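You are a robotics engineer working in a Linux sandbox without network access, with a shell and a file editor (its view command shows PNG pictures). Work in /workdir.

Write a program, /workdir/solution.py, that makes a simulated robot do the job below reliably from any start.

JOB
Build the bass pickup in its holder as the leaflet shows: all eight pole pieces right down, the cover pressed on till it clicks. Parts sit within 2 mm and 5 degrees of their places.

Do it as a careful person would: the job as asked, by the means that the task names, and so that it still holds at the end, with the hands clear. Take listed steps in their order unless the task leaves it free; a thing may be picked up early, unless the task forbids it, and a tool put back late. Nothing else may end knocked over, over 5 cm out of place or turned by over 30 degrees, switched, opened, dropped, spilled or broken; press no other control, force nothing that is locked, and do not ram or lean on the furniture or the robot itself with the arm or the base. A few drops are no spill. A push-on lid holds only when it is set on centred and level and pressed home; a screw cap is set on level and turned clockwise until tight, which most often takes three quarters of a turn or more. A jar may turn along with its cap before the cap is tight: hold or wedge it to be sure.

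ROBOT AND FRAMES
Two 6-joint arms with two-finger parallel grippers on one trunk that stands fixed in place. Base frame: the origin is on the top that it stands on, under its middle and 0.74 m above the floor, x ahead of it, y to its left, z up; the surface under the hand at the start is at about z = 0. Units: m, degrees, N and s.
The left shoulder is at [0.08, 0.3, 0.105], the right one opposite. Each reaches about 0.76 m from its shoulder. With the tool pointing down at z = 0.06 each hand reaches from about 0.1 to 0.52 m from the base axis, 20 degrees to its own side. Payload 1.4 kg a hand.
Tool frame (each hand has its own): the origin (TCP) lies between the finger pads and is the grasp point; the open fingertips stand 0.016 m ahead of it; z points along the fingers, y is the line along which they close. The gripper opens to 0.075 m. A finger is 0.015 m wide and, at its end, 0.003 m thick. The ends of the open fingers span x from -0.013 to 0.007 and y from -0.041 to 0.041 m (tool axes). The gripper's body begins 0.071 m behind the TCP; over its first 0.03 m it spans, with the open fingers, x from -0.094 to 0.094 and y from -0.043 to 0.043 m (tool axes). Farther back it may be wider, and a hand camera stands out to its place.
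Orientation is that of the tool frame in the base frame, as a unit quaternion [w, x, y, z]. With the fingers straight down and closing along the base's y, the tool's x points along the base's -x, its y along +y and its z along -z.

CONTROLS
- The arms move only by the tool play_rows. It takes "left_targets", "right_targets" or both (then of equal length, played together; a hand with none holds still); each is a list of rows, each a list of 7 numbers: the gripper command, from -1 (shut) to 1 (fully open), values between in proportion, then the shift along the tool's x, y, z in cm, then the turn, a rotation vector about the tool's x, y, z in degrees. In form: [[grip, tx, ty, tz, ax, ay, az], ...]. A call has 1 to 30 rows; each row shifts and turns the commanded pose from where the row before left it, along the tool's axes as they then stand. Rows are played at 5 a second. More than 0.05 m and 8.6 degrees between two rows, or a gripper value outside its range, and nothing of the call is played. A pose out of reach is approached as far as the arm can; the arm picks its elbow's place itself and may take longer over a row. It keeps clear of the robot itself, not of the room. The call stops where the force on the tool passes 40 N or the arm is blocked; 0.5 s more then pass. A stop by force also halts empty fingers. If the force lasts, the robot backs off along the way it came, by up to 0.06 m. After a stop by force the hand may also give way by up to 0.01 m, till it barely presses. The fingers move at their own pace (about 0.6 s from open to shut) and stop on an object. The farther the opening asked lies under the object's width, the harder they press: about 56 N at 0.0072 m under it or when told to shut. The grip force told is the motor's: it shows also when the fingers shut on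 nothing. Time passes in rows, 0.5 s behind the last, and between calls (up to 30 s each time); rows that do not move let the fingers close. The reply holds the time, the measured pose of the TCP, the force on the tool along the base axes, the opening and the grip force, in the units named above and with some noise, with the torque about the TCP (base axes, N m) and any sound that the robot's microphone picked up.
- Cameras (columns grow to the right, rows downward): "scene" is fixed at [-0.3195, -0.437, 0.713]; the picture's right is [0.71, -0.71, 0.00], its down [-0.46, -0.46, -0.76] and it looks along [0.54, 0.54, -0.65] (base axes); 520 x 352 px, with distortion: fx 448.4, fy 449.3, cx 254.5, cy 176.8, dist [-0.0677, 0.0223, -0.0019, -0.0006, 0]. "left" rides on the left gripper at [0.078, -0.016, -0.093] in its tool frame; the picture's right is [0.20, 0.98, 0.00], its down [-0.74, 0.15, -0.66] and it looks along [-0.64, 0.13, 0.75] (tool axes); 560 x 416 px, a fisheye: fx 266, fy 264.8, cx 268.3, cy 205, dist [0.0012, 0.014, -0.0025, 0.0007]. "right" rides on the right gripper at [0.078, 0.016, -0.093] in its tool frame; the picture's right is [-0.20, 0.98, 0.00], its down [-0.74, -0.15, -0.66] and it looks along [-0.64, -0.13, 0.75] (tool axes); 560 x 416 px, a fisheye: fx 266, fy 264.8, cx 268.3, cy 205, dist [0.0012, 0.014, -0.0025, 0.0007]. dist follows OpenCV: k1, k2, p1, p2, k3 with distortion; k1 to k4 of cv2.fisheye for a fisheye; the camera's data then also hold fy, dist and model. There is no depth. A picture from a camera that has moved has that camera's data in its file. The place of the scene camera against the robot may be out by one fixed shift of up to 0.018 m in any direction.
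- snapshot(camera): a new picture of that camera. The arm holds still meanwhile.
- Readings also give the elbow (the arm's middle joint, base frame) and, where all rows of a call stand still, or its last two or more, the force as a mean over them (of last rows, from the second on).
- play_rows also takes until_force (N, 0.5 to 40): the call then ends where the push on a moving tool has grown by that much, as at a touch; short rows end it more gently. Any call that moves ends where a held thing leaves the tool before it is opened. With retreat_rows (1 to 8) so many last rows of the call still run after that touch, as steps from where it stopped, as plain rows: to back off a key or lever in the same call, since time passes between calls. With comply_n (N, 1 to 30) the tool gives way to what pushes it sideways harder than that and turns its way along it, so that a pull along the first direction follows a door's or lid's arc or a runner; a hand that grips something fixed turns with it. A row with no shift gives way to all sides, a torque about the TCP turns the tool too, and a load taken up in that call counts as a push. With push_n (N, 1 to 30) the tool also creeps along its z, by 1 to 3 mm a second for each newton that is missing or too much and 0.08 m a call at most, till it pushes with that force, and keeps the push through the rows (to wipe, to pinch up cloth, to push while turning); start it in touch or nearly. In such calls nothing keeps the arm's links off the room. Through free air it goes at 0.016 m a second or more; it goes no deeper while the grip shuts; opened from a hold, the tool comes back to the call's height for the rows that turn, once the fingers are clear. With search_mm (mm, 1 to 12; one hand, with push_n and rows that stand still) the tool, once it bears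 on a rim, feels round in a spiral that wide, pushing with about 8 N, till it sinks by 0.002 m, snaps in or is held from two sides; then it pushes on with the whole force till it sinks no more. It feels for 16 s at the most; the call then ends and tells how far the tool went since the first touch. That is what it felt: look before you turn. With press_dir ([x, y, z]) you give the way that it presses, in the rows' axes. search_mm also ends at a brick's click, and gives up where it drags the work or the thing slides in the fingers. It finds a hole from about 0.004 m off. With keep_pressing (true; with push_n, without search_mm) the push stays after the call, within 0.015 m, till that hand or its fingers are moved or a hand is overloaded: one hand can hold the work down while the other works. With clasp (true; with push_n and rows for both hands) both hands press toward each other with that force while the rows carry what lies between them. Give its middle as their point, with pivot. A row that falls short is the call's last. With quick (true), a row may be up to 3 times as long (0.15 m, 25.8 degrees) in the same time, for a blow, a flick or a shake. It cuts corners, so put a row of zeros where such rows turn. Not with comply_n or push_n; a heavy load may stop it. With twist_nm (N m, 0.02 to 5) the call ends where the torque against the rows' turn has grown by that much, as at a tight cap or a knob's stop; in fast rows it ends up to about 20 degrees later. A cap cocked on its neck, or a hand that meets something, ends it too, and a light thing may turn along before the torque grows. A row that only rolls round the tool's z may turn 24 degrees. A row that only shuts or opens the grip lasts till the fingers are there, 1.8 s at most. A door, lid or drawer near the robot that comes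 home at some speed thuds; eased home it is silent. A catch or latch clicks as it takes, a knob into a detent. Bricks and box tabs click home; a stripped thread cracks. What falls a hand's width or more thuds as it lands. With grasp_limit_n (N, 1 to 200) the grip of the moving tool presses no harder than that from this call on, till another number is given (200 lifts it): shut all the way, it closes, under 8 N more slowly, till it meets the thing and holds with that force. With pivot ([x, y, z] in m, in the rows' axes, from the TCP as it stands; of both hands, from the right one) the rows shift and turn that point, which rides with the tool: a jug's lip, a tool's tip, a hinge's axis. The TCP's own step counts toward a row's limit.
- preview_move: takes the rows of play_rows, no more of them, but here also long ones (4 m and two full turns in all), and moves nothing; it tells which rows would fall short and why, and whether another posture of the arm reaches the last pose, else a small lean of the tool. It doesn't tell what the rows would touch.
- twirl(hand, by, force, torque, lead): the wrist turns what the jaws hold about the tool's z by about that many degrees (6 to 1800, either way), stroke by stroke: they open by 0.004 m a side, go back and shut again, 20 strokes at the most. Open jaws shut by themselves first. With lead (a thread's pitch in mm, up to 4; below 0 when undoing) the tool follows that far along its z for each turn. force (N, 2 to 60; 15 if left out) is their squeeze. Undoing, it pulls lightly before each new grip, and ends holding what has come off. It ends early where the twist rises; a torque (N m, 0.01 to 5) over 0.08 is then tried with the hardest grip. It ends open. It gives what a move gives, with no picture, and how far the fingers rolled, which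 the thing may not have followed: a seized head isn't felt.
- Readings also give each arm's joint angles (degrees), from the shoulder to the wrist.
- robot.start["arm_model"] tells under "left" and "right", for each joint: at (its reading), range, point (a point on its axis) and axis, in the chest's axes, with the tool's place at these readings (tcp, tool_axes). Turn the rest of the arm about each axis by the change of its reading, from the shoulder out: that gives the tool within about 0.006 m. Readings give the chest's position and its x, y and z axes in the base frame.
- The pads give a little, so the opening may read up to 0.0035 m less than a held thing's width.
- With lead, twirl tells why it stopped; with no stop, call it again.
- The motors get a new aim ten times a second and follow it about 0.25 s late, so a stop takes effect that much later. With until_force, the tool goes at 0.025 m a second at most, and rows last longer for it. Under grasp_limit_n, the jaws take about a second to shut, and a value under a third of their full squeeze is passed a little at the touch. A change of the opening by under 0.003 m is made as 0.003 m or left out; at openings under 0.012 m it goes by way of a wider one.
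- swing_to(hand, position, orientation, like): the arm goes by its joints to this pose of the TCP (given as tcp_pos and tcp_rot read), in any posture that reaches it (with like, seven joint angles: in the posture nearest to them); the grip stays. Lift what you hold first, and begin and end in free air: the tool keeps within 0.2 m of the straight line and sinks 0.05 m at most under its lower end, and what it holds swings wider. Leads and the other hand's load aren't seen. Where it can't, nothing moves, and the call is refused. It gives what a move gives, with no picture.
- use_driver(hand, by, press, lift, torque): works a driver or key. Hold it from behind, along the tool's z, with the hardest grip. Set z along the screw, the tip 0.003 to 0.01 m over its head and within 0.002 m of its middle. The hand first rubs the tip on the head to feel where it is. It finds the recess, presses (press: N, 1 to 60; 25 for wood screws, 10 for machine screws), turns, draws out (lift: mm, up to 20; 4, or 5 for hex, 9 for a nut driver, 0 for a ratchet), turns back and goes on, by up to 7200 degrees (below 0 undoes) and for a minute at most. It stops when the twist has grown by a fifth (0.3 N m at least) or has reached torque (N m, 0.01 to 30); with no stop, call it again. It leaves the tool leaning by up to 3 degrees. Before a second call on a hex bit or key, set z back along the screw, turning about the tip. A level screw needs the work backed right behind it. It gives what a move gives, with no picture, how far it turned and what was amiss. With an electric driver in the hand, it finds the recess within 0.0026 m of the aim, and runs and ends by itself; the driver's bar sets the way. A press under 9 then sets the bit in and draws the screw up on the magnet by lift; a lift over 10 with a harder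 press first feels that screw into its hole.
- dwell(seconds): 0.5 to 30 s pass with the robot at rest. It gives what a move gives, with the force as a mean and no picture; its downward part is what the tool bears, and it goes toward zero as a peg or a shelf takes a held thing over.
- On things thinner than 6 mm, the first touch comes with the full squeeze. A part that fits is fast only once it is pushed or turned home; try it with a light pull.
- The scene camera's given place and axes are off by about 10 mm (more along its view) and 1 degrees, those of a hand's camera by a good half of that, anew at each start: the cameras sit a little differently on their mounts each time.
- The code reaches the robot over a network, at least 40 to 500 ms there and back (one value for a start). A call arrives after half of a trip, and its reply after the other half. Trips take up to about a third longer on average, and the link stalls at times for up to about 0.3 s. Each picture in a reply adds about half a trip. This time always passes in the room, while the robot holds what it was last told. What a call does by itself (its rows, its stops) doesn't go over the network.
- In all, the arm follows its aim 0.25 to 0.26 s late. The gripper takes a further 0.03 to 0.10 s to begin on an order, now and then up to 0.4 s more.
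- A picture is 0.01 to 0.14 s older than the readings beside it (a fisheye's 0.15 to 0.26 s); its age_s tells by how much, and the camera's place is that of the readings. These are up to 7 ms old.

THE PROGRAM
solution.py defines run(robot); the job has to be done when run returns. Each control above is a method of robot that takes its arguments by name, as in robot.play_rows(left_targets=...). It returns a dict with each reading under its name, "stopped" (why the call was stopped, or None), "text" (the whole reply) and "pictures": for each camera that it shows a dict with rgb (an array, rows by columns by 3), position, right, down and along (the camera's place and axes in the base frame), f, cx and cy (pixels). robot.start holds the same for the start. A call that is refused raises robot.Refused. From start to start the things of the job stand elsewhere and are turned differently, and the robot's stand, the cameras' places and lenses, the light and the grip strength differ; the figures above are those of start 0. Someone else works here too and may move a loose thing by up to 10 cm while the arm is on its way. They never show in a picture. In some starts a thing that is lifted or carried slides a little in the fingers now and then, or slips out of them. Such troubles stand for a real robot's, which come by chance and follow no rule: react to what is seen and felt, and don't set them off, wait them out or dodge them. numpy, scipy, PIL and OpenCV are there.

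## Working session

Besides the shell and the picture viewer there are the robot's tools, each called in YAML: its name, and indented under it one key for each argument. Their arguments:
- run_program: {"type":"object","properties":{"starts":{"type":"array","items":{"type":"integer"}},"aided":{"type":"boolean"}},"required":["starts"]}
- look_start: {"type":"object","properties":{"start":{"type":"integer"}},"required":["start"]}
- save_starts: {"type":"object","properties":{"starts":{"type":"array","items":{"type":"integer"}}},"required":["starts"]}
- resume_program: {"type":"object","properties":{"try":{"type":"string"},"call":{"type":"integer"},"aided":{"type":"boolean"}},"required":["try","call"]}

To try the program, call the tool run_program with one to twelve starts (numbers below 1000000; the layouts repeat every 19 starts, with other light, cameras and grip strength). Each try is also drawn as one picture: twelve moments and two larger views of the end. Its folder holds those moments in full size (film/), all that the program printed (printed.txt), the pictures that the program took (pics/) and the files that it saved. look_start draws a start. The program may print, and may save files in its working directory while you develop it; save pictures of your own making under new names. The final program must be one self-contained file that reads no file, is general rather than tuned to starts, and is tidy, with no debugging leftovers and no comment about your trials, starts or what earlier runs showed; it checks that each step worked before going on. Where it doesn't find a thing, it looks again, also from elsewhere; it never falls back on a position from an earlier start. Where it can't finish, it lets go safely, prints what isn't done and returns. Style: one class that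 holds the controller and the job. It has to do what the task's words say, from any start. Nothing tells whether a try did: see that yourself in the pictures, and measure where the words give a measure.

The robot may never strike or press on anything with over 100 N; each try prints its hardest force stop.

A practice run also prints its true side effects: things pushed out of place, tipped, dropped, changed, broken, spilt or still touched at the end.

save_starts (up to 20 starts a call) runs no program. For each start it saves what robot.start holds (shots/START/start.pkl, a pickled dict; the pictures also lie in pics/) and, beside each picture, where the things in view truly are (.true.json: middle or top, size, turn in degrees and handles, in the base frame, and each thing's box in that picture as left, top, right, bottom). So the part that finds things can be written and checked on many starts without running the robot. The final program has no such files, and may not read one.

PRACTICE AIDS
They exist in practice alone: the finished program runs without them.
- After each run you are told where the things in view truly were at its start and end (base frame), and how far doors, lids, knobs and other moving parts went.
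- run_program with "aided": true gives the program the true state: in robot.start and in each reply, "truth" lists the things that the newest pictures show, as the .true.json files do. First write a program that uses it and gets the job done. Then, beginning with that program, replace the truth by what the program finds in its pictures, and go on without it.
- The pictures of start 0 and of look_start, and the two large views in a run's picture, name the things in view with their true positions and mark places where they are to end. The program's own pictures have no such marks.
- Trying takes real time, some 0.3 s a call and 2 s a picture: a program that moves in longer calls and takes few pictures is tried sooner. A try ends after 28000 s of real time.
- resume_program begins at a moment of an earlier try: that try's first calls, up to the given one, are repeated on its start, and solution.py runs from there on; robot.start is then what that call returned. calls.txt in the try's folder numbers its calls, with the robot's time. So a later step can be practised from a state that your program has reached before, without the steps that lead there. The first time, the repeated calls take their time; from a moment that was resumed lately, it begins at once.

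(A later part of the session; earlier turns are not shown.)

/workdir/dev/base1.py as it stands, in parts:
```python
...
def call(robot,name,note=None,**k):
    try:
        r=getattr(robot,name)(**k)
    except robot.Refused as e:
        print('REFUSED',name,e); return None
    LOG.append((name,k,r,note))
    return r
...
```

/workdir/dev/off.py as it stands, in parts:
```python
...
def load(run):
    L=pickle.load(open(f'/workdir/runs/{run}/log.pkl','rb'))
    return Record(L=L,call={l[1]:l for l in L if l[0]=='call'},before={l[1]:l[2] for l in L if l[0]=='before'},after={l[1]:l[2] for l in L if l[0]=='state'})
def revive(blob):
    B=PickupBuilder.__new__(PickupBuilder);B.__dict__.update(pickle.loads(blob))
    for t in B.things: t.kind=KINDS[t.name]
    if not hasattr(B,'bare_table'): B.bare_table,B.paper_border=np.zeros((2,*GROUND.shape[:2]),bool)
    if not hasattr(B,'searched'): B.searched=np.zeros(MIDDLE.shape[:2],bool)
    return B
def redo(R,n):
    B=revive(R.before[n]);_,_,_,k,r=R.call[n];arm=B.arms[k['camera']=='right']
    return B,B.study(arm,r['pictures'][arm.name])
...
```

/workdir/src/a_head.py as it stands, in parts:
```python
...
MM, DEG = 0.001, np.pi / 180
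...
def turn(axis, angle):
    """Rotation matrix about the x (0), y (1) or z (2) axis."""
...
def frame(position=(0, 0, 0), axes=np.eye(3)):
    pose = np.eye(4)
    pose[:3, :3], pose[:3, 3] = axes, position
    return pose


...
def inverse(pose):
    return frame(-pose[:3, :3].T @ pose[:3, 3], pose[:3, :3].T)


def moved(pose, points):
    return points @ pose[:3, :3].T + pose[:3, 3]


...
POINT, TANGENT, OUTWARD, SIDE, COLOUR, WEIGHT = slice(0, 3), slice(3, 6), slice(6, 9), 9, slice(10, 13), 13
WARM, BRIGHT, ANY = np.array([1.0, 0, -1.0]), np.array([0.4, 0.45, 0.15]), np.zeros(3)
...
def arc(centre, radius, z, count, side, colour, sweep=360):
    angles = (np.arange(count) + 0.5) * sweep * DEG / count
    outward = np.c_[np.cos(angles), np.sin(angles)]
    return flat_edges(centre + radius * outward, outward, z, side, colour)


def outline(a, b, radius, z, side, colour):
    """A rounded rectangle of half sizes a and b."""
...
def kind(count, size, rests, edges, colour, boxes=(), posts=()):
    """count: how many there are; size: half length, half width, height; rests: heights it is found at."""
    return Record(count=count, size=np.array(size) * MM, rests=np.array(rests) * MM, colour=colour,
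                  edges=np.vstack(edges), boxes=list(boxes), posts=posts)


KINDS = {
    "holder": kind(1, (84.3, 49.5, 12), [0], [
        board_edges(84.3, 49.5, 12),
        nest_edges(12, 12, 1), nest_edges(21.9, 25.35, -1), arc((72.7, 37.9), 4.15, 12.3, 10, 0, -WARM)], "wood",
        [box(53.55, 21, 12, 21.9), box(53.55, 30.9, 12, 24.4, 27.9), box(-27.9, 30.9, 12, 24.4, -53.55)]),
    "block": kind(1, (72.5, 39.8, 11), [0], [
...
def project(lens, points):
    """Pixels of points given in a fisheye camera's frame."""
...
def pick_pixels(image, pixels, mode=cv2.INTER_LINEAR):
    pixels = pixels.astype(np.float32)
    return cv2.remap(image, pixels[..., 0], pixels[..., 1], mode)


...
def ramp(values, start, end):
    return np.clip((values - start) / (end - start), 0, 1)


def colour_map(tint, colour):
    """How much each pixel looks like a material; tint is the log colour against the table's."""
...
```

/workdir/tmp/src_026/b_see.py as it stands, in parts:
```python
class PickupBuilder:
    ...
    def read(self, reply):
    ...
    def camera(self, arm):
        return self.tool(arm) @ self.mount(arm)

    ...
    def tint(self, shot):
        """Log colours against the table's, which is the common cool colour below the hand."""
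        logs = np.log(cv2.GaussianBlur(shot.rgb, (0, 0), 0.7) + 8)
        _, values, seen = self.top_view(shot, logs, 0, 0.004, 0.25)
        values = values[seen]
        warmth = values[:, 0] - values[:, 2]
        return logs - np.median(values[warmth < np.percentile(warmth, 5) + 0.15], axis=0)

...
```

View /workdir/tmp/a.png

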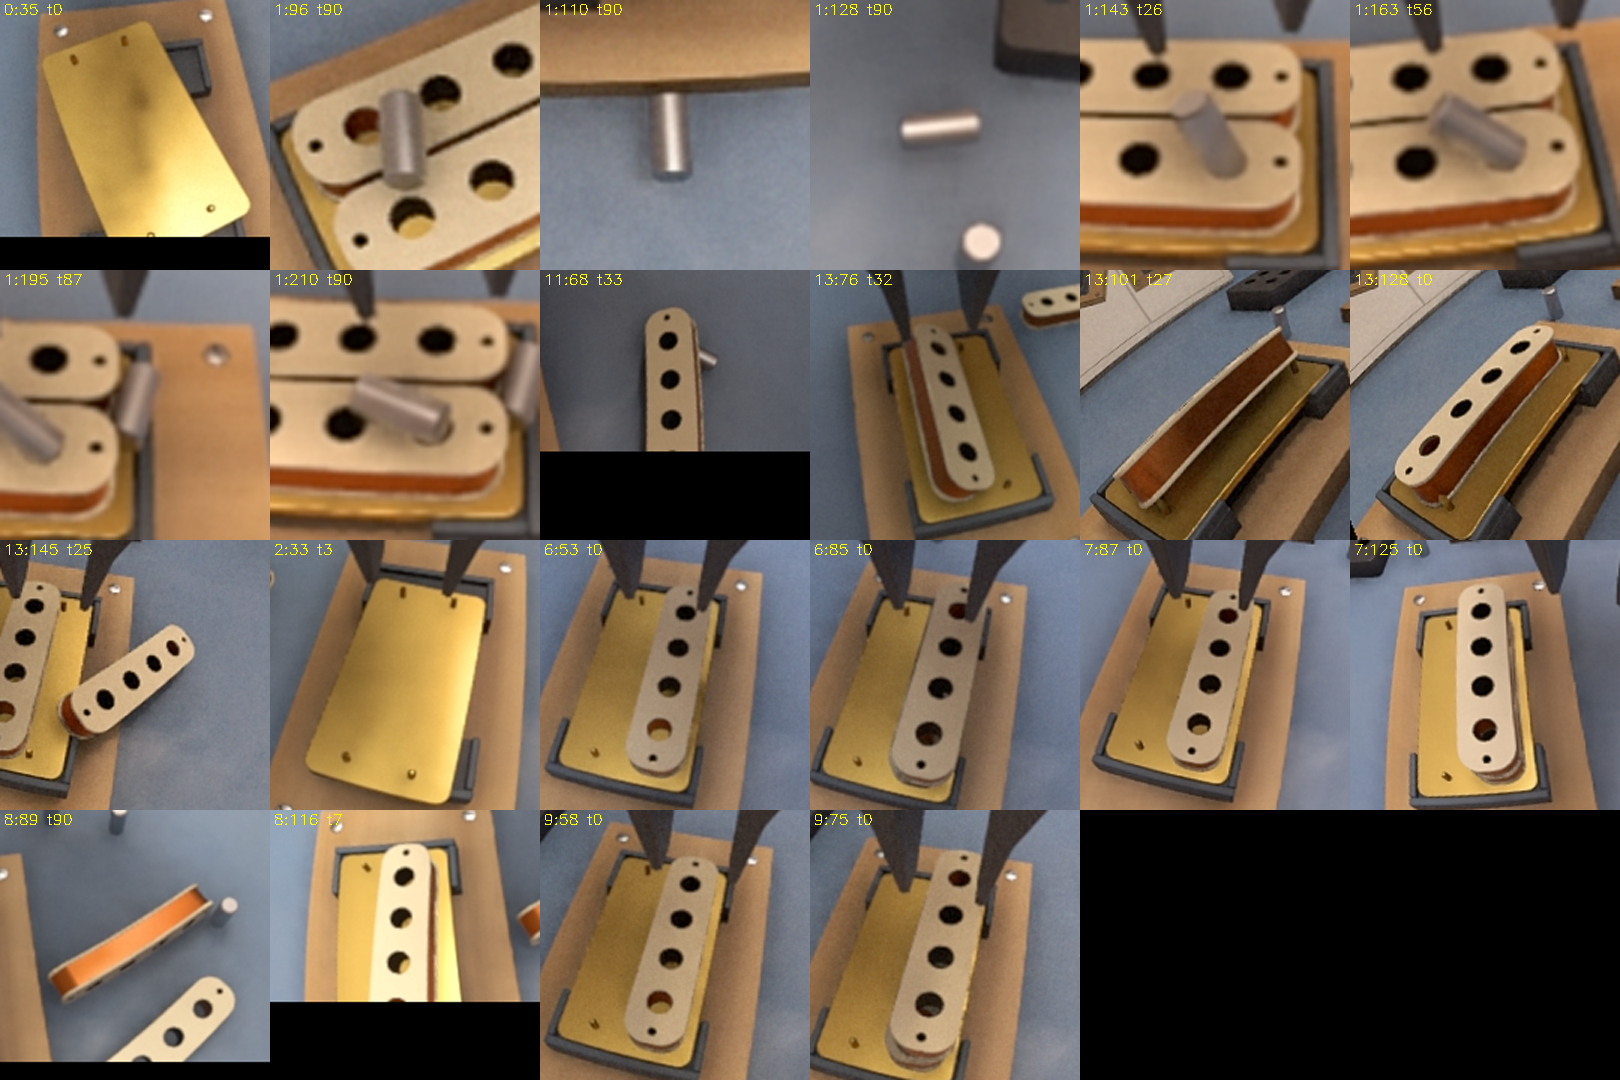

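```bash
cd /workdir; cat > tmp/stray.py <<'EOF'
def rim_edges(name):
    """Edges of a part in any attitude, about its middle: points, tangents, the two faces that meet, and whether it is a crease."""
    a, b, height = KINDS[name].size / MM
    up, table = np.array([0, 0, 1.0]), []
    rim = arc((0, 0), a, 0, 3, 0, ANY, 90) if name == "pole" else outline(a, b, min(b - 2, 9.15 if name == "coil" else 5), 0, 0, ANY)[::2]
    holes = arc((9.5, 0), 4.92, 0, 2, 0, ANY, 180), arc((28.5, 0), 4.92, 0, 2, 0, ANY, 180)
    for face in (up, -up):
        table += [(*edge[POINT] + face * height * MM / 2, *edge[TANGENT], *edge[OUTWARD], *face, 1) for edge in rim]
        if name == "coil":
            table += [(*edge[POINT] + face * height * MM / 2, *edge[TANGENT], *face - 0.0, *face, 1) for edge in np.vstack(holes)]
    if name == "pole":
        table += [(*edge[POINT] + up * z * MM, *up, *turn(2, 15 * DEG) @ edge[OUTWARD], *turn(2, -15 * DEG) @ edge[OUTWARD], 0)
                  for edge in rim for z in np.linspace(-8.5, 8.5, 6)]
    return np.array(table, np.float32)


def edge_distances(shot):
    """For eight directions, how far each pixel is from an edge that runs that way."""
    image = cv2.GaussianBlur(np.log(shot.rgb + 20), (0, 0), 1.0)
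    dx, dy = (cv2.Sobel(image, -1, *order) for order in ((1, 0), (0, 1)))
    edges = cv2.Canny((400 * dx).astype(np.int16), (400 * dy).astype(np.int16), TH[0], TH[1], L2gradient=True) > 0
    direction = np.angle(-((dx + 1j * dy) ** 2).sum(2))
    return np.array([cv2.distanceTransform(np.uint8(~(edges & (np.cos(direction - k * np.pi / 4) > 0.75))), cv2.DIST_L2, 3)
                     for k in range(8)])
TH=(40,80)

def stray_colour(tint,name):
    warmth, lightness = tint[..., 0] - tint[..., 2], tint.mean(-1)
    if name=='pole': return ramp(warmth,0.08,0.2)*ramp(warmth,0.75,0.55)*ramp(lightness,-0.7,-0.45)
    return colour_map(tint,'black' if name=='cover' else 'brass')

def stray_merit(shot, edges, centres, axes, blur):
    to_camera = inverse(shot.camera).astype(np.float32)
    centres, axes = moved(to_camera, centres), to_camera[:3, :3] @ axes
    eye = -np.einsum("nji,nj->ni", axes, centres)
    eye/=np.linalg.norm(eye,axis=1,keepdims=True)
    first, second = (eye @ edges[:, k:k + 3].T > 0 for k in (6, 9))
    hole=(edges[:,6:9]==edges[:,9:12]).all(1)
    pose, edge = np.nonzero(np.where(hole,eye@edges[:,6:9].T>0.3,np.where(edges[:, 12] > 0, first | second, first ^ second)))
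    points = centres[pose] + np.einsum("nij,nj->ni", axes[pose], edges[edge, :3])
    pixels = project(shot.lens, points)
    along = project(shot.lens, points + 1e-3 * np.einsum("nij,nj->ni", axes[pose], edges[edge, 3:6])) - pixels
    bins = np.round(np.arctan2(along[:, 1], along[:, 0]) * 8 / np.pi).astype(int) % 8
    x, y = pixels.round().astype(int).clip(0, np.array(shot.clear.shape[::-1]) - 1).T
    found = np.where(shot.clear[y, x], np.exp(-0.5 * (shot.distances[bins, y, x] / blur) ** 2), 0.4)
    return np.bincount(pose, found, len(centres)) / np.bincount(pose, minlength=len(centres))

def find_stray(self, shots, name, N=100000):
    random = np.random.default_rng(0)
    sort, edges = KINDS[name], rim_edges(name)
    for shot in shots: shot.distances = edge_distances(shot)
    cell, half = 0.002, 0.16
    steps = np.arange(-half, half, cell)
    ground = np.dstack([*np.meshgrid(*(self.last_place[:2, None] + steps), indexing="ij"), np.zeros((len(steps),) * 2)])
    heights = np.zeros(ground.shape[:2])
    for thing in self.things:
        pose=self.pose(thing);local = moved(inverse(pose), ground)[..., :2]
        a, b, height = thing.kind.size
        for bounds in [np.array([(-a, -b, 0), (a, b, height)]), *thing.kind.boxes]:
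            inside = ((local > bounds[0, :2]+0.001) & (local < bounds[1, :2]-0.001)).all(2)
            heights[inside] = heights[inside].clip(pose[2, 3] + bounds[1, 2])
    corners = np.mgrid[-1:1:5j, -1:1:3j, -0.5:0.5:3j].reshape(3, -1).T * sort.size*(0.8,0.8,1) if name=='pole' else np.mgrid[-1:1:7j, -1:1:3j, -0.5:0.5:2j].reshape(3, -1).T * sort.size*(0.95,1,1)

    def rest_height(centres, axes):
        offsets = corners @ axes.transpose(0, 2, 1)
        i, j = np.moveaxis(((centres[:, None, :2] + offsets[..., :2] - ground[0, 0, :2]) / cell).round().astype(int).clip(0, len(steps) - 1), 2, 0)
        return (heights[i, j] - offsets[..., 2]).max(1)

    def merit(centres, axes, blur):
        gap = centres[:, 2] - rest_height(centres, axes)
        return np.mean([stray_merit(shot, edges, centres, axes, blur) for shot in shots], 0) - ramp(abs(gap-0.002), 0.006, 0.03)
    likeness = np.zeros(heights.shape)
    for lift in (0.005,0.015):
      votes=[]
      for shot in shots:
        pixels=project(shot.lens,moved(inverse(shot.camera),ground+(heights+lift)[...,None]*(0,0,1)))
        votes.append(np.where(pick_pixels(shot.clear,pixels,cv2.INTER_NEAREST),stray_colour(pick_pixels(shot.tint,pixels),name),np.nan))
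      votes=np.array(votes);likeness+=np.nansum(votes,0)/np.maximum(1,np.isfinite(votes).sum(0))
    likeness = likeness**2*np.exp(-0.5*(np.linalg.norm(ground[...,:2]-self.last_place[:2],axis=2)/0.08)**2)
    centres = ground.reshape(-1, 3)[random.choice(likeness.size, N, p=(likeness / likeness.sum()).ravel())] + random.normal(0, cell, (N, 3))
    angles = random.normal(0, (0.35, 0.2, 10), (N, 3)) * (random.random((N, 3)) < (0.4, 0.4, 1))
    angles[:, 0] += np.pi / 2 * (random.random(N) < {"pole":0.8,"coil":0.3}.get(name,0))
    axes = Rotation.from_euler("xyz", angles).as_matrix()
    centres[:, 2] = rest_height(centres, axes)+abs(random.normal(0,0.002,N))
    merits = np.concatenate([merit(centres[k:k + 5000], axes[k:k + 5000], 4) for k in range(0, N, 5000)])
    for count, blur, step in ((1000, 4, 2), (600, 3, 2), (400, 3, 1.5), (250, 2.5, 1.5), (150, 2.5, 1), (100, 2, 1), (60, 2, 0.7), (40, 1.5, 0.5), (20, 1.5, 0.3)):
        keep = np.argsort(-merits)[:count];centres,axes=centres[keep],axes[keep];brood=max(8,5000//count)
        fresh = (np.arange(count * brood) % brood > 0)[:, None]*(random.random((count*brood,6))<0.6)
        twists=random.normal(0, step * MM, (count * brood, 6)) * fresh / (1, 1, 1, *np.hypot(sort.size[[1,0,0]]*(1,1,1),sort.size[[2,2,1]]*(0.5,0.5,1)).clip(0.012))
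        centres = centres.repeat(brood, 0) + twists[:, :3]
        axes = axes.repeat(brood, 0) @ Rotation.from_rotvec(twists[:, 3:]).as_matrix()
        merits = merit(centres, axes, blur)
        best = merits.reshape(count, brood).argmax(1) + np.arange(count) * brood
        centres, axes, merits = centres[best], axes[best], merits[best]
    k = merits.argmax()
    return merits[k], frame(centres[k], axes[k])
EOF
cat > tmp/d3.py <<'EOF'
exec(open('/workdir/dev/off.py').read());exec(open('/workdir/tmp/stray.py').read())
drops=pickle.load(open('tmp/drops028.pkl','rb'));cache={};part=int(sys.argv[1]);only=sys.argv[2] if len(sys.argv)>2 else 'pole,coil,plate'
drops=[d for d in drops if d[3] and d[1] in only and not (d[1]=='coil' and d[3]['centre'][2]<0.008) and not (d[1]=='pole' and d[3]['tilt']<5)]
for run,name,ns,u in drops[part::2]:
    R=cache.get(run) or load(run);cache={run:R};shots=[]
    for n in ns:
        B,s=redo(R,n);s.camera=B.camera(s.arm);shots.append(s)
    B.last_place=revive(R.before[ns[0]]).last_place
    t0=time.time();m,P=find_stray(B,shots,name)
    axis=P[:3,2] if name=='pole' else P[:3,0];tilt=np.degrees(np.arccos(abs(P[2,2])))
    al=[v for r in R.call.values() if r[1] in ns for v in r[4]['truth'] if v['name']==u['name']];v=min(al,key=lambda v:np.linalg.norm(P[:3,3]-v['centre']))
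    print(run,ns[0],name,'merit %.2f'%m,'err',((P[:3,3]-v['centre'])*1000).round(1),'tilt %.0f/%d'%(tilt,v['tilt']),'' if v['centre']==u['centre'] else 'OTHER','%.0fs'%(time.time()-t0),flush=True)
EOF
(python3 tmp/d3.py 0 > tmp/p0.txt 2>&1 & python3 tmp/d3.py 1 > tmp/p1.txt 2>&1; wait); cat tmp/p0.txt tmp/p1.txt | sort
```

```text
028_start0 33 plate merit 0.83 err [-1.1 -0.5 -2.4] tilt 3/0  17s
028_start1 110 pole merit 0.75 err [-0.5  0.5 -1.3] tilt 89/90 OTHER 9s
028_start1 126 pole merit 0.66 err [-1.5  1.1 -1.7] tilt 85/90  8s
028_start1 143 pole merit 0.70 err [-0.6  1.2 -0.4] tilt 73/90 OTHER 10s
028_start1 163 pole merit 0.70 err [-1.7  0.7 -0.1] tilt 87/90 OTHER 9s
028_start1 195 pole merit 0.70 err [-0.1  1.6 -2.2] tilt 85/90 OTHER 8s
028_start1 210 pole merit 0.70 err [-1.1  0.5 -1. ] tilt 86/90  10s
028_start1 94 pole merit 0.71 err [-0.6  0.5 -1.8] tilt 85/90  9s
028_start11 66 coil merit 0.82 err [-1.2 -1.8 -1.7] tilt 28/33  12s
028_start13 101 coil merit 0.87 err [-0.3  0.4 -0.1] tilt 24/27  12s
028_start13 128 coil merit 0.89 err [ 0.4 -0.2 -0.8] tilt 3/0  13s
028_start13 145 coil merit 0.90 err [ 0.6 -0.  -0.5] tilt 6/0 OTHER 9s
028_start13 76 coil merit 0.82 err [-0.7  0.1 -0.6] tilt 27/32  11s
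028_start2 33 plate merit 0.95 err [-1.  -0.9 -3.9] tilt 3/3  14s
028_start6 53 coil merit 0.88 err [-0.2  0.5  0.5] tilt 1/0  11s
028_start6 85 coil merit 0.82 err [ 1.  -1.2 -3.2] tilt 8/0  13s
028_start7 121 coil merit 0.82 err [ 0.8 -2.2 -3.6] tilt 6/0  14s
028_start7 87 coil merit 0.91 err [ 0.4 -1.2 -1.3] tilt 7/0  13s
028_start8 112 coil merit 0.80 err [ 0.3 -0.8 -1.3] tilt 4/7  13s
028_start8 85 coil merit 0.77 err [-0.8 -3.5  0.6] tilt 73/90  13s
028_start9 58 coil merit 0.87 err [-0.   0.4 -0.6] tilt 9/0  13s
028_start9 75 coil merit 0.81 err [ 0.8 -1.  -2.6] tilt 10/0  12s
```

```bash
cd /workdir && wc -l src/*.py && cat src/d_job.py
```

```text
  504 src/a_head.py
  507 src/b_see.py
  298 src/c_move.py
  399 src/d_job.py
 1708 total

    # ------------------------------------------------------------ choosing a grip

    def strain(self, arm, pose):
        """How awkward a tool pose is for an arm's joints; infinite where it cannot work."""
        joints = self.readings_for(arm, pose)
        margin = joint_margin(joints)
        if margin > 0:
            margin = min(margin, joint_margin(self.readings_for(arm, raised(pose, 0.008))))
        if margin < 2.5 * DEG:
            return np.inf
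        stretch = max(0, -20 * DEG - joints[2]) / (14 * DEG)
        return (4 * DEG / margin) ** 2 + stretch ** 2 + 0.4 * joints[5] ** 2 + joints[4] ** 2 + joints[1] ** 2

    @staticmethod
    def lean_cost(arm, lean):
        return ((lean - 5 * DEG) / (12 * DEG)) ** 2 + 0.3 * arm.parked

    def best_turn(self, arm, name, place, grip, opening, spared, shunned=()):
        """Cost and turn of the best of the ways in which the hand can hold a part at a place."""
        points, best = hand_points(arm.side, opening), (np.inf, 0)
        poses = {spin: place @ level(0, 0, 0, spin) @ grip for spin in HANDLING[name].turns}
        for cost, spin in sorted((self.strain(arm, pose), spin) for spin, pose in poses.items()):
            if cost >= best[0]:
                break
            hand = moved(poses[spin], points)
            # The robot keeps clear of itself by its own readings.
            joints = self.readings_for(arm, poses[spin])
            as_read = np.vstack([moved(forward(arm.base, joints - SHOULDER * sweep), points) for sweep in (0, SHOULDER_SWEEP)])
            room = min(self.room(hand, spared), robot_distance(as_read) - 0.005)
            if room > 0.001 and hand[:, 2].min() > 0:
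                cost += sum(1.5 for pose in shunned if np.linalg.norm(to_twist(inverse(pose) @ poses[spin]) / spread(30, 20)) < 1)
                best = min(best, (cost + 0.004 / room, spin))
        return best

    def plan(self, thing, seats, pose=None, off_middle=0.0):
        """The hand, lean, turn and seat with which a part, standing at pose, is best seated; None if there is no way."""
        pose = self.pose(thing) if pose is None else pose
        width, best = 2 * thing.kind.size[1], Record(cost=np.inf)
        line = COIL_LINE if any(map(self.is_crowded, seats)) else max(HANDLING[thing.name].grip_line, 0.0005 - pose[2, 3])
        for lean in LEANS:
            grip = frame((off_middle, 0, 0)) @ grip_pose(line, lean)
            for arm in self.arms:
                cost = self.lean_cost(arm, lean)
                if cost < best.cost:
                    taking, spin = self.best_turn(arm, thing.name, pose, grip, width + 0.015, [thing], self.failed_grips)
                    cost += taking
                for seat in seats:
                    if cost < best.cost:
                        if (arm.name, lean) not in seat.costs:
                            seat.costs[arm.name, lean] = self.seat_turn(arm, seat, grip)[0]
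                        if cost + seat.costs[arm.name, lean] < best.cost:
                            best = Record(cost=cost + seat.costs[arm.name, lean], thing=thing, seat=seat, arm=arm,
                                          spin=spin, grip=grip, line=line)
                            best.lean = lean  #D
        return best if best.cost < np.inf else None

    def seat_turn(self, arm, seat, grip):
        how, width = HANDLING[seat.name], 2 * KINDS[seat.name].size[1]
        spared = [seat.parent] + self.seated("coil") * (seat.name == "coil") if seat.parent else []
        pose = raised(self.mouth(seat), -how.depth) if seat.parent else seat.offset
        return self.best_turn(arm, seat.name, pose, grip, width + 0.004, spared)

    def choose(self, seats):
        """The easiest plan over all loose parts, unless one is so awkward that it should have the choice of seats."""
        for seat in seats:
            seat.costs = {}
        plans = [self.plan(thing, seats) for thing in self.named(seats[0].name) if not thing.seat]
        plans = sorted(filter(None, plans), key=lambda plan: plan.cost)
        return (plans[-1] if plans[-1].cost > 5 and not self.failed_grips else plans[0]) if plans else None

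    def free_spots(self, name):
        """Clear places on the table, as seats without a parent; those between the arms come first."""
        spots = [level(x, y, 0, yaw) for x in np.arange(0.16, 0.41, 0.04) for y in np.arange(-0.32, 0.33, 0.04) for yaw in (0, np.pi / 2)]
        spots.sort(key=lambda spot: np.linalg.norm(spot[:2, 3] - (0.25, 0)))
        return (self.new_seat(name, None, spot) for spot in spots if self.is_free(name, spot))

    def is_free(self, name, spot):
        covered = (abs(moved(inverse(spot), MIDDLE)[..., :2]) < KINDS[name].size[:2] + 0.015).all(2)
        return self.searched[covered].all() and self.room(moved(spot, body_points(name))) > 0.025

    def relay(self, seats):
        """A plan that takes a part to a place from which it can be seated, by the other hand or with another grip."""
        for thing in self.named(seats[0].name):
            if not thing.seat and thing.name != "plate":
                ends = max(0, thing.kind.size[0] - 0.017) * np.array([1, -1])
                spots = (spot for spot in islice(self.free_spots(thing.name), 30) if self.plan(thing, seats, spot.offset))
                spots = list(islice(spots, 6))
                plans = filter(None, (self.plan(thing, spots, off_middle=shift) for shift in {0, *ends}))
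                if plan := min(plans, key=lambda plan: plan.cost, default=None):
                    return plan
        return None

    @staticmethod
    def new_seat(name, parent, offset):
        return Record(name=name, parent=parent, offset=offset, costs={})

    def seat_pose(self, seat):
        return self.pose(seat.parent) @ seat.offset if seat.parent else seat.offset

    def is_crowded(self, seat):
        return bool(seat.name == "coil" and seat.parent and self.seated("coil"))

    def mouth(self, seat):
        """The pose in which a part begins to go into its seat."""
        roll = -np.sign(seat.offset[1, 3]) * COIL_ROLL if self.is_crowded(seat) else 0
        return raised(self.seat_pose(seat), HANDLING[seat.name].entry) @ frame(axes=turn(0, roll))

    # ------------------------------------------------------------ taking and seating

    def lose(self, thing):
        """Forgets a thing that is not where it was thought to be."""
        self.last_place = self.pose(thing)[:3, 3]
        if thing.arm:
            thing.arm.held = None
        self.things = [other for other in self.things if other is not thing]

    def take(self, plan):
        thing, arm = plan.thing, plan.arm
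        opening = 2 * thing.kind.size[1] + 0.015

        def goal():
            return self.pose(thing) @ level(0, 0, 0, plan.spin) @ plan.grip
        arm.grip, planned = 2 * opening / FULL_OPENING - 1, goal()
        self.failed_grips.append(planned)
        self.travel(arm, self.above(arm, planned, 0.045))
        if id(thing) not in self.look(arm).fits:
            self.lose(thing)
            raise InterruptedError(f"the {thing.name} is gone")
        if (np.linalg.norm(goal()[:3, 3] - planned[:3, 3]) > 0.012
                or self.room(moved(goal(), hand_points(arm.side, opening)), [thing]) < 0.0005):
            raise InterruptedError(f"the {thing.name} needs another grip")
        self.go_to(arm, self.over(arm, goal(), thing.kind.size[2] - plan.line + HOVER))
        if self.settle(arm, goal(), PINCH, spread(1.0, (1.5, 1.5, 10 if thing.name == "pole" else 2)), 0) > 4.5:
            raise InterruptedError(f"the fingers cannot be lined up with the {thing.name}")
        if not self.lower(arm, goal(), PINCH, 0.001 if self.is_crowded(plan.seat) else 0.0017):
            self.loosen(thing, spread((2, 2, 0), (0, 0, 2)))
            raise InterruptedError(f"the fingers did not get round the {thing.name}")
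        dbg('say', 'lowered, left', self.height_over(arm, goal(), PINCH) * 1000)
        self.set_grip(arm, 0, grasp_limit_n=200 if thing.name == "cover" else 40)
        if not self.has_hold(arm, thing):
            self.set_grip(arm, opening)
            self.lose(thing)
            raise InterruptedError(f"the fingers missed the {thing.name}")
        if thing.name == "plate" and self.pose(thing)[2, 3] > 0.01 and self.rest is None:
            self.rest = level(*self.pose(thing)[:2, 3], 0, yaw_of(self.pose(thing)))
        spin = plan.spin
        if thing.name == "pole":
            spin = yaw_of(inverse(self.pose(thing)) @ self.tool(arm) @ inverse(plan.grip))
        self.rebase(thing, arm, spin)
        held = self.own_pose(thing)
        dbg('say', 'in hand', to_twist(plan.grip @ held) / spread(1, 1), 'opening', arm.opening)
        aligned = frame(held[:3, 3] * (1, 0, 1), turn(1, np.arctan2(held[0, 2], held[2, 2])))
        self.loosen(thing, spread((0.3, 5, 0.3), (5, 0.5, 5)))
        self.pin(thing, aligned, spread((1e3, 0.25, 1e3), (0.3, 1e3, 0.3)))
        self.rise(arm, 0.015)
        if planned[2, 3] > 0.018 and thing.name == "pole":
            for other in self.named("block") + [pole for pole in self.named("pole") if not pole.seat and not pole.arm and self.pose(pole)[2, 3] > 0.002]:
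                self.loosen(other, spread((1, 1, 0), (0, 0, 0.7 * (other.name == "block"))))

    def insert(self, thing, seat):
        """Leads a held part into its seat; where it bears on a rim instead, aims a little to each side in turn."""
        arm, how, aim = thing.arm, HANDLING[thing.name], np.eye(4)
        spin, overhang = self.seat_turn(arm, seat, inverse(self.own_pose(thing)))[1], self.own_pose(thing)[2, 3]

        def goal():
            return self.mouth(seat) @ level(0, 0, 0, spin) @ aim @ inverse(self.own_pose(thing))

        def foot():
            return self.own_pose(thing)[:3, 3]

        def depth():
            return -self.height_over(arm, goal(), foot())
        self.travel(arm, self.above(arm, goal(), 0.025))
        self.allow_slide(thing, (0.5, 0.5, 0.5))
        self.look(arm)
        self.go_to(arm, self.over(arm, goal(), HOVER))
        for offset in AIM_OFFSETS:
            aim[:3, 3] = offset * how.tolerance[0]
            self.settle(arm, goal(), foot(), 2.5 * how.tolerance, 0.002)
            self.look(arm)
            self.settle(arm, goal(), foot(), how.tolerance, 0.002)
            self.touch(arm, goal(), foot())
            dbg('say', 'touch: depth', depth() * 1000, 'miss', self.on_arrival(arm, goal(), foot())[1] / spread(1, 1), 'force', arm.force)
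            self.press(arm, foot(), SEATING_PUSH)
            dbg('say', 'pressed: depth', (moved(goal(), foot()) - moved(self.tool(arm), foot())) * 1000, 'force', arm.force)
            # A part that seems to have slid down in the fingers is led in deeper by as much, in case it has not.
            slid = max(0, foot()[2] - overhang)
            way_in = min(how.depth + slid, how.entry)
            if how.caught < depth() < way_in - 0.0015:
                self.press(arm, foot(), SEATING_PUSH, way_in - depth())
                dbg('say', 'pressed: depth', (moved(goal(), foot()) - moved(self.tool(arm), foot())) * 1000, 'slid', slid * 1000)
            if depth() > min(how.caught + slid, how.entry - 0.0012):
                break
            self.rise(arm, 0.005 + depth())
            self.allow_slide(thing, (0.5, 0.5, 1.2))
        else:
            raise InterruptedError(f"the {thing.name} does not go in")
        if thing.name == "cover" and depth() > how.depth - 0.0015:
            self.press_till_click(arm, foot())
        self.let_go(thing, seat, spin)

    def clicked(self):
        return "snap" in self.heard or "click" in self.heard

    def press_till_click(self, arm, point):
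        for force in CLICK_PUSHES:
            if not self.clicked():
                self.press(arm, point, force)
                dbg('say', 'pressed:', force, moved(self.tool(arm), point) * 1000, 'force', arm.force)

    def tamp(self, thing):
        """Presses on the middle of a seated part with the shut fingertips; gives how far it stands proud."""
        top, options = raised(self.seat_pose(thing.seat), thing.kind.size[2]), []
        for lean in LEANS:
            tip = np.array([0.005 if lean > 0 else -0.002, 0, 0.016])
            grip = hand_pose((0, 0, 0.002 * abs(np.sin(lean))), 0, lean) @ frame(-tip)
            for arm in self.arms:
                cost, spin = self.best_turn(arm, "pole", raised(top, 0.002), grip, 0, [thing])
                options.append(Record(cost=cost + self.lean_cost(arm, lean), arm=arm, tip=tip, grip=level(0, 0, 0, spin) @ grip))
        best = min(options, key=lambda option: option.cost)
        arm, tip = best.arm, best.tip
        if best.cost == np.inf:
            raise RuntimeError(f"the {thing.name} cannot be pressed down")

        def goal():
            return raised(self.seat_pose(thing.seat), thing.kind.size[2]) @ best.grip
        if self.height_over(arm, goal(), tip) < 0.008:
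            self.travel(arm, self.above(arm, goal(), 0.04))
        self.set_grip(arm, 0, grasp_limit_n=40)
        self.travel(arm, self.above(arm, goal(), 0.03))
        self.look(arm)
        self.go_to(arm, self.over(arm, goal(), 0.012))
        self.settle(arm, goal(), tip, spread(1.2, (3, 3, 20)), 0)
        self.touch(arm, goal(), tip)
        self.press(arm, tip, SEATING_PUSH)
        dbg('say', 'tamp', arm.name, (moved(self.tool(arm), tip) - moved(goal(), tip)) * 1000, 'force', arm.force)
        if thing.name == "cover":
            self.press_till_click(arm, tip)
            self.press(arm, tip, SEATING_PUSH)
        proud = self.height_over(arm, goal(), tip) + TIP_GIVE
        self.ease(arm)
        self.rise(arm, 0.022)
        return proud

    def check_seat(self, arm, thing):
        """Makes sure that a part is right down: by sight or, failing that, by touch; the cover by its click."""
        seen = id(thing) in self.look(arm).fits
        proud = self.pose(thing)[2, 3] - self.seat_pose(thing.seat)[2, 3]
        dbg('say', 'seated', seen, (self.pose(thing) - self.seat_pose(thing.seat))[:3, 3] * 1000)
        if self.clicked() if thing.name == "cover" else seen and abs(proud) < 0.0013:
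            return
        proud = self.tamp(thing)
        dbg('say', 'proud', proud * 1000)
        if self.clicked() if thing.name == "cover" else abs(proud) < 0.002:
            return
        if proud < -0.002:
            self.lose(thing)
        else:
            self.set_pose(thing, raised(self.pose(thing), proud), spread(1.5, 2))
            thing.seat = None
        raise InterruptedError(f"the {thing.name} is not right down in its seat")

    def let_go(self, thing, seat, spin):
        arm = thing.arm
        self.ease(arm)
        self.rebase(thing, None)
        self.set_grip(arm, 2 * thing.kind.size[1] + 0.005)
        self.loosen(thing, spread((1, 1, 10), (2, 2, 2)))
        if seat.parent:
            thing.seat = seat
            self.pin(thing, seat.offset @ level(0, 0, 0, spin),
                     spread((0.3, 0.3, 1.0), (0.5, 0.3, 0.4 if thing.name != "pole" else 1e3)), seat.parent)
        else:
            self.pin(thing, seat.offset @ level(0, 0, 0, spin), spread((1e3, 1e3, 0.15), (0.15, 0.15, 1e3)))
        self.rise(arm, 0.022)

    def set_down(self, thing, *spots):
        """Stands a held part on the first of some spots, or else of the free ones, that the hand can reach."""
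        arm, grip, foot = thing.arm, inverse(self.own_pose(thing)), self.own_pose(thing)[:3, 3]
        if thing.name == "plate" and self.rest is not None:
            spots = [self.new_seat("plate", None, raised(self.rest, REST_SIZE[2]))]
        for spot in chain(spots, self.free_spots(thing.name)):
            cost, spin = self.seat_turn(arm, spot, grip)
            if cost < np.inf:
                goal = spot.offset @ level(0, 0, 0, spin) @ grip
                self.travel(arm, self.over(arm, goal, 0.01))
                self.touch(arm, goal, foot)
                self.press(arm, foot, 4)
                dbg('say', 'set down: height', self.height_over(arm, goal, foot) * 1000)
                self.let_go(thing, spot, spin)
                self.look(arm)
                return
        raise RuntimeError(f"there is no free place for the {thing.name}")

    def fill(self, seats):
        """Puts a part on each of some seats."""
        setbacks = 0
        while seats := [seat for seat in seats if not any(thing.seat is seat for thing in self.things)]:
            try:
                for arm in self.arms:
                    if arm.held:
                        self.set_down(arm.held)
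                plan = self.search(seats[0].name, lambda: self.choose(seats) or self.relay(seats))
                dbg('say', '=== fill', plan.thing.name, plan.arm.name, 'lean', plan.lean / DEG, 'cost', plan.cost, self.pose(plan.thing)[:3, 3], self.seat_pose(plan.seat)[:3, 3])
                self.heard = ""
                self.take(plan)
                if not plan.seat.parent:
                    self.set_down(plan.thing, plan.seat)
                    raise InterruptedError(f"a {plan.thing.name} had to be moved nearer first")
                self.insert(plan.thing, plan.seat)
                self.check_seat(plan.arm, plan.thing)
                self.failed_grips.pop()
                setbacks = 0
            except InterruptedError as setback:
                dbg('say', 'SETBACK', setback)
                setbacks += 1
                if setbacks > 7:
                    raise RuntimeError(str(setback)) from setback
                print(f"Going on after a setback: {setback}.")
            dbg('checkpoint', self)

    # ------------------------------------------------------------ looking around

    def view(self, arm, x, y, z, yaw, lean, opening=0.02):
        arm.grip = 2 * opening / FULL_OPENING - 1
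        try:
            self.travel(arm, backward(arm.base, hand_pose((x, y * arm.side, z), yaw * DEG * arm.side, lean * DEG)))
        except InterruptedError as setback:
            print(f"Looking from where the hand has got to: {setback}.")
        self.look(arm)

    def survey(self):
        for arm in self.arms:
            self.swing(arm, backward(arm.base, hand_pose((0.33, 0.29 * arm.side, 0.12))))
        for arm in self.arms[::-1]:
            for view in SURVEY:
                self.view(arm, *view)
        dbg('say', 'survey', [thing.name for thing in self.things])
        dbg('checkpoint', self)

    def search(self, name, find):
        """Looks from more and more places till find gives something, first near the place where a thing was lost."""
        views = [(arm, view) for arm in self.arms for view in SURVEY + MORE_VIEWS]
        views.sort(key=lambda pair: np.linalg.norm(self.last_place[:2] - np.multiply(pair[1][:2], (1, pair[0].side))))
        views = views[:3] + sorted(views[3:], key=lambda pair: pair[0] is not views[2][0])
        while not (found := find()):
            if not views:
                raise RuntimeError(f"no {name} was found within reach")
            arm, view = views.pop(0)
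            self.view(arm, *view)
        return found

    # ------------------------------------------------------------ the job

    def seated(self, name):
        return [thing for thing in self.named(name) if thing.seat]

    def seats_on(self, parent, name, places):
        taken = [thing.seat.offset[:3, 3] for thing in self.seated(name) if thing.seat.parent is parent]  #D
        places = [place for place in places if not any(np.allclose(place, other) for other in taken)]  #D
        return [self.new_seat(name, parent, frame(place)) for place in places]

    def build(self):
        if not self.things:  #D
            self.survey()  #D
        holder = self.search("holder", lambda: self.named("holder"))[0]
        self.fill(self.seats_on(holder, "plate", [(0, 0, NEST_FLOOR)]))
        plate = self.seated("plate")[0]
        self.fill(self.seats_on(plate, "coil", [(0, y, plate.kind.size[2]) for y in (-ROW, ROW)]))
        for coil in sorted(self.seated("coil"), key=lambda coil: self.pose(coil)[0, 3]):
            self.fill(self.seats_on(coil, "pole", [(x, 0, 0) for x in np.arange(-1.5, 2) * PITCH]))
        self.fill(self.seats_on(plate, "cover", [(0, 0, plate.kind.size[2])]))

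    def withdraw(self, arm):
        """Puts down what a hand still holds and takes the hand clear."""
        if arm.held:
            self.set_down(arm.held)
        if not arm.parked:
            self.park(arm)

    def work(self):
        troubles = RuntimeError, InterruptedError, self.robot.Refused
        try:
            self.build()
            print("Done: all parts are seated and the cover has clicked.")
        except troubles as trouble:
            dbg('say', 'GIVE UP', trouble)
            left = {name: KINDS[name].count - len(self.seated(name)) for name in HANDLING}
            print(f"Giving up: {trouble}. Not done:", *[f"{count} x {name}," for name, count in left.items() if count], "the cover's click.")
        for arm in self.arms * 2:
            try:
                self.withdraw(arm)
            except troubles as trouble:
                print(f"The {arm.name} hand is not clear yet: {trouble}.")


def run(robot):
    PickupBuilder(robot).work()
```

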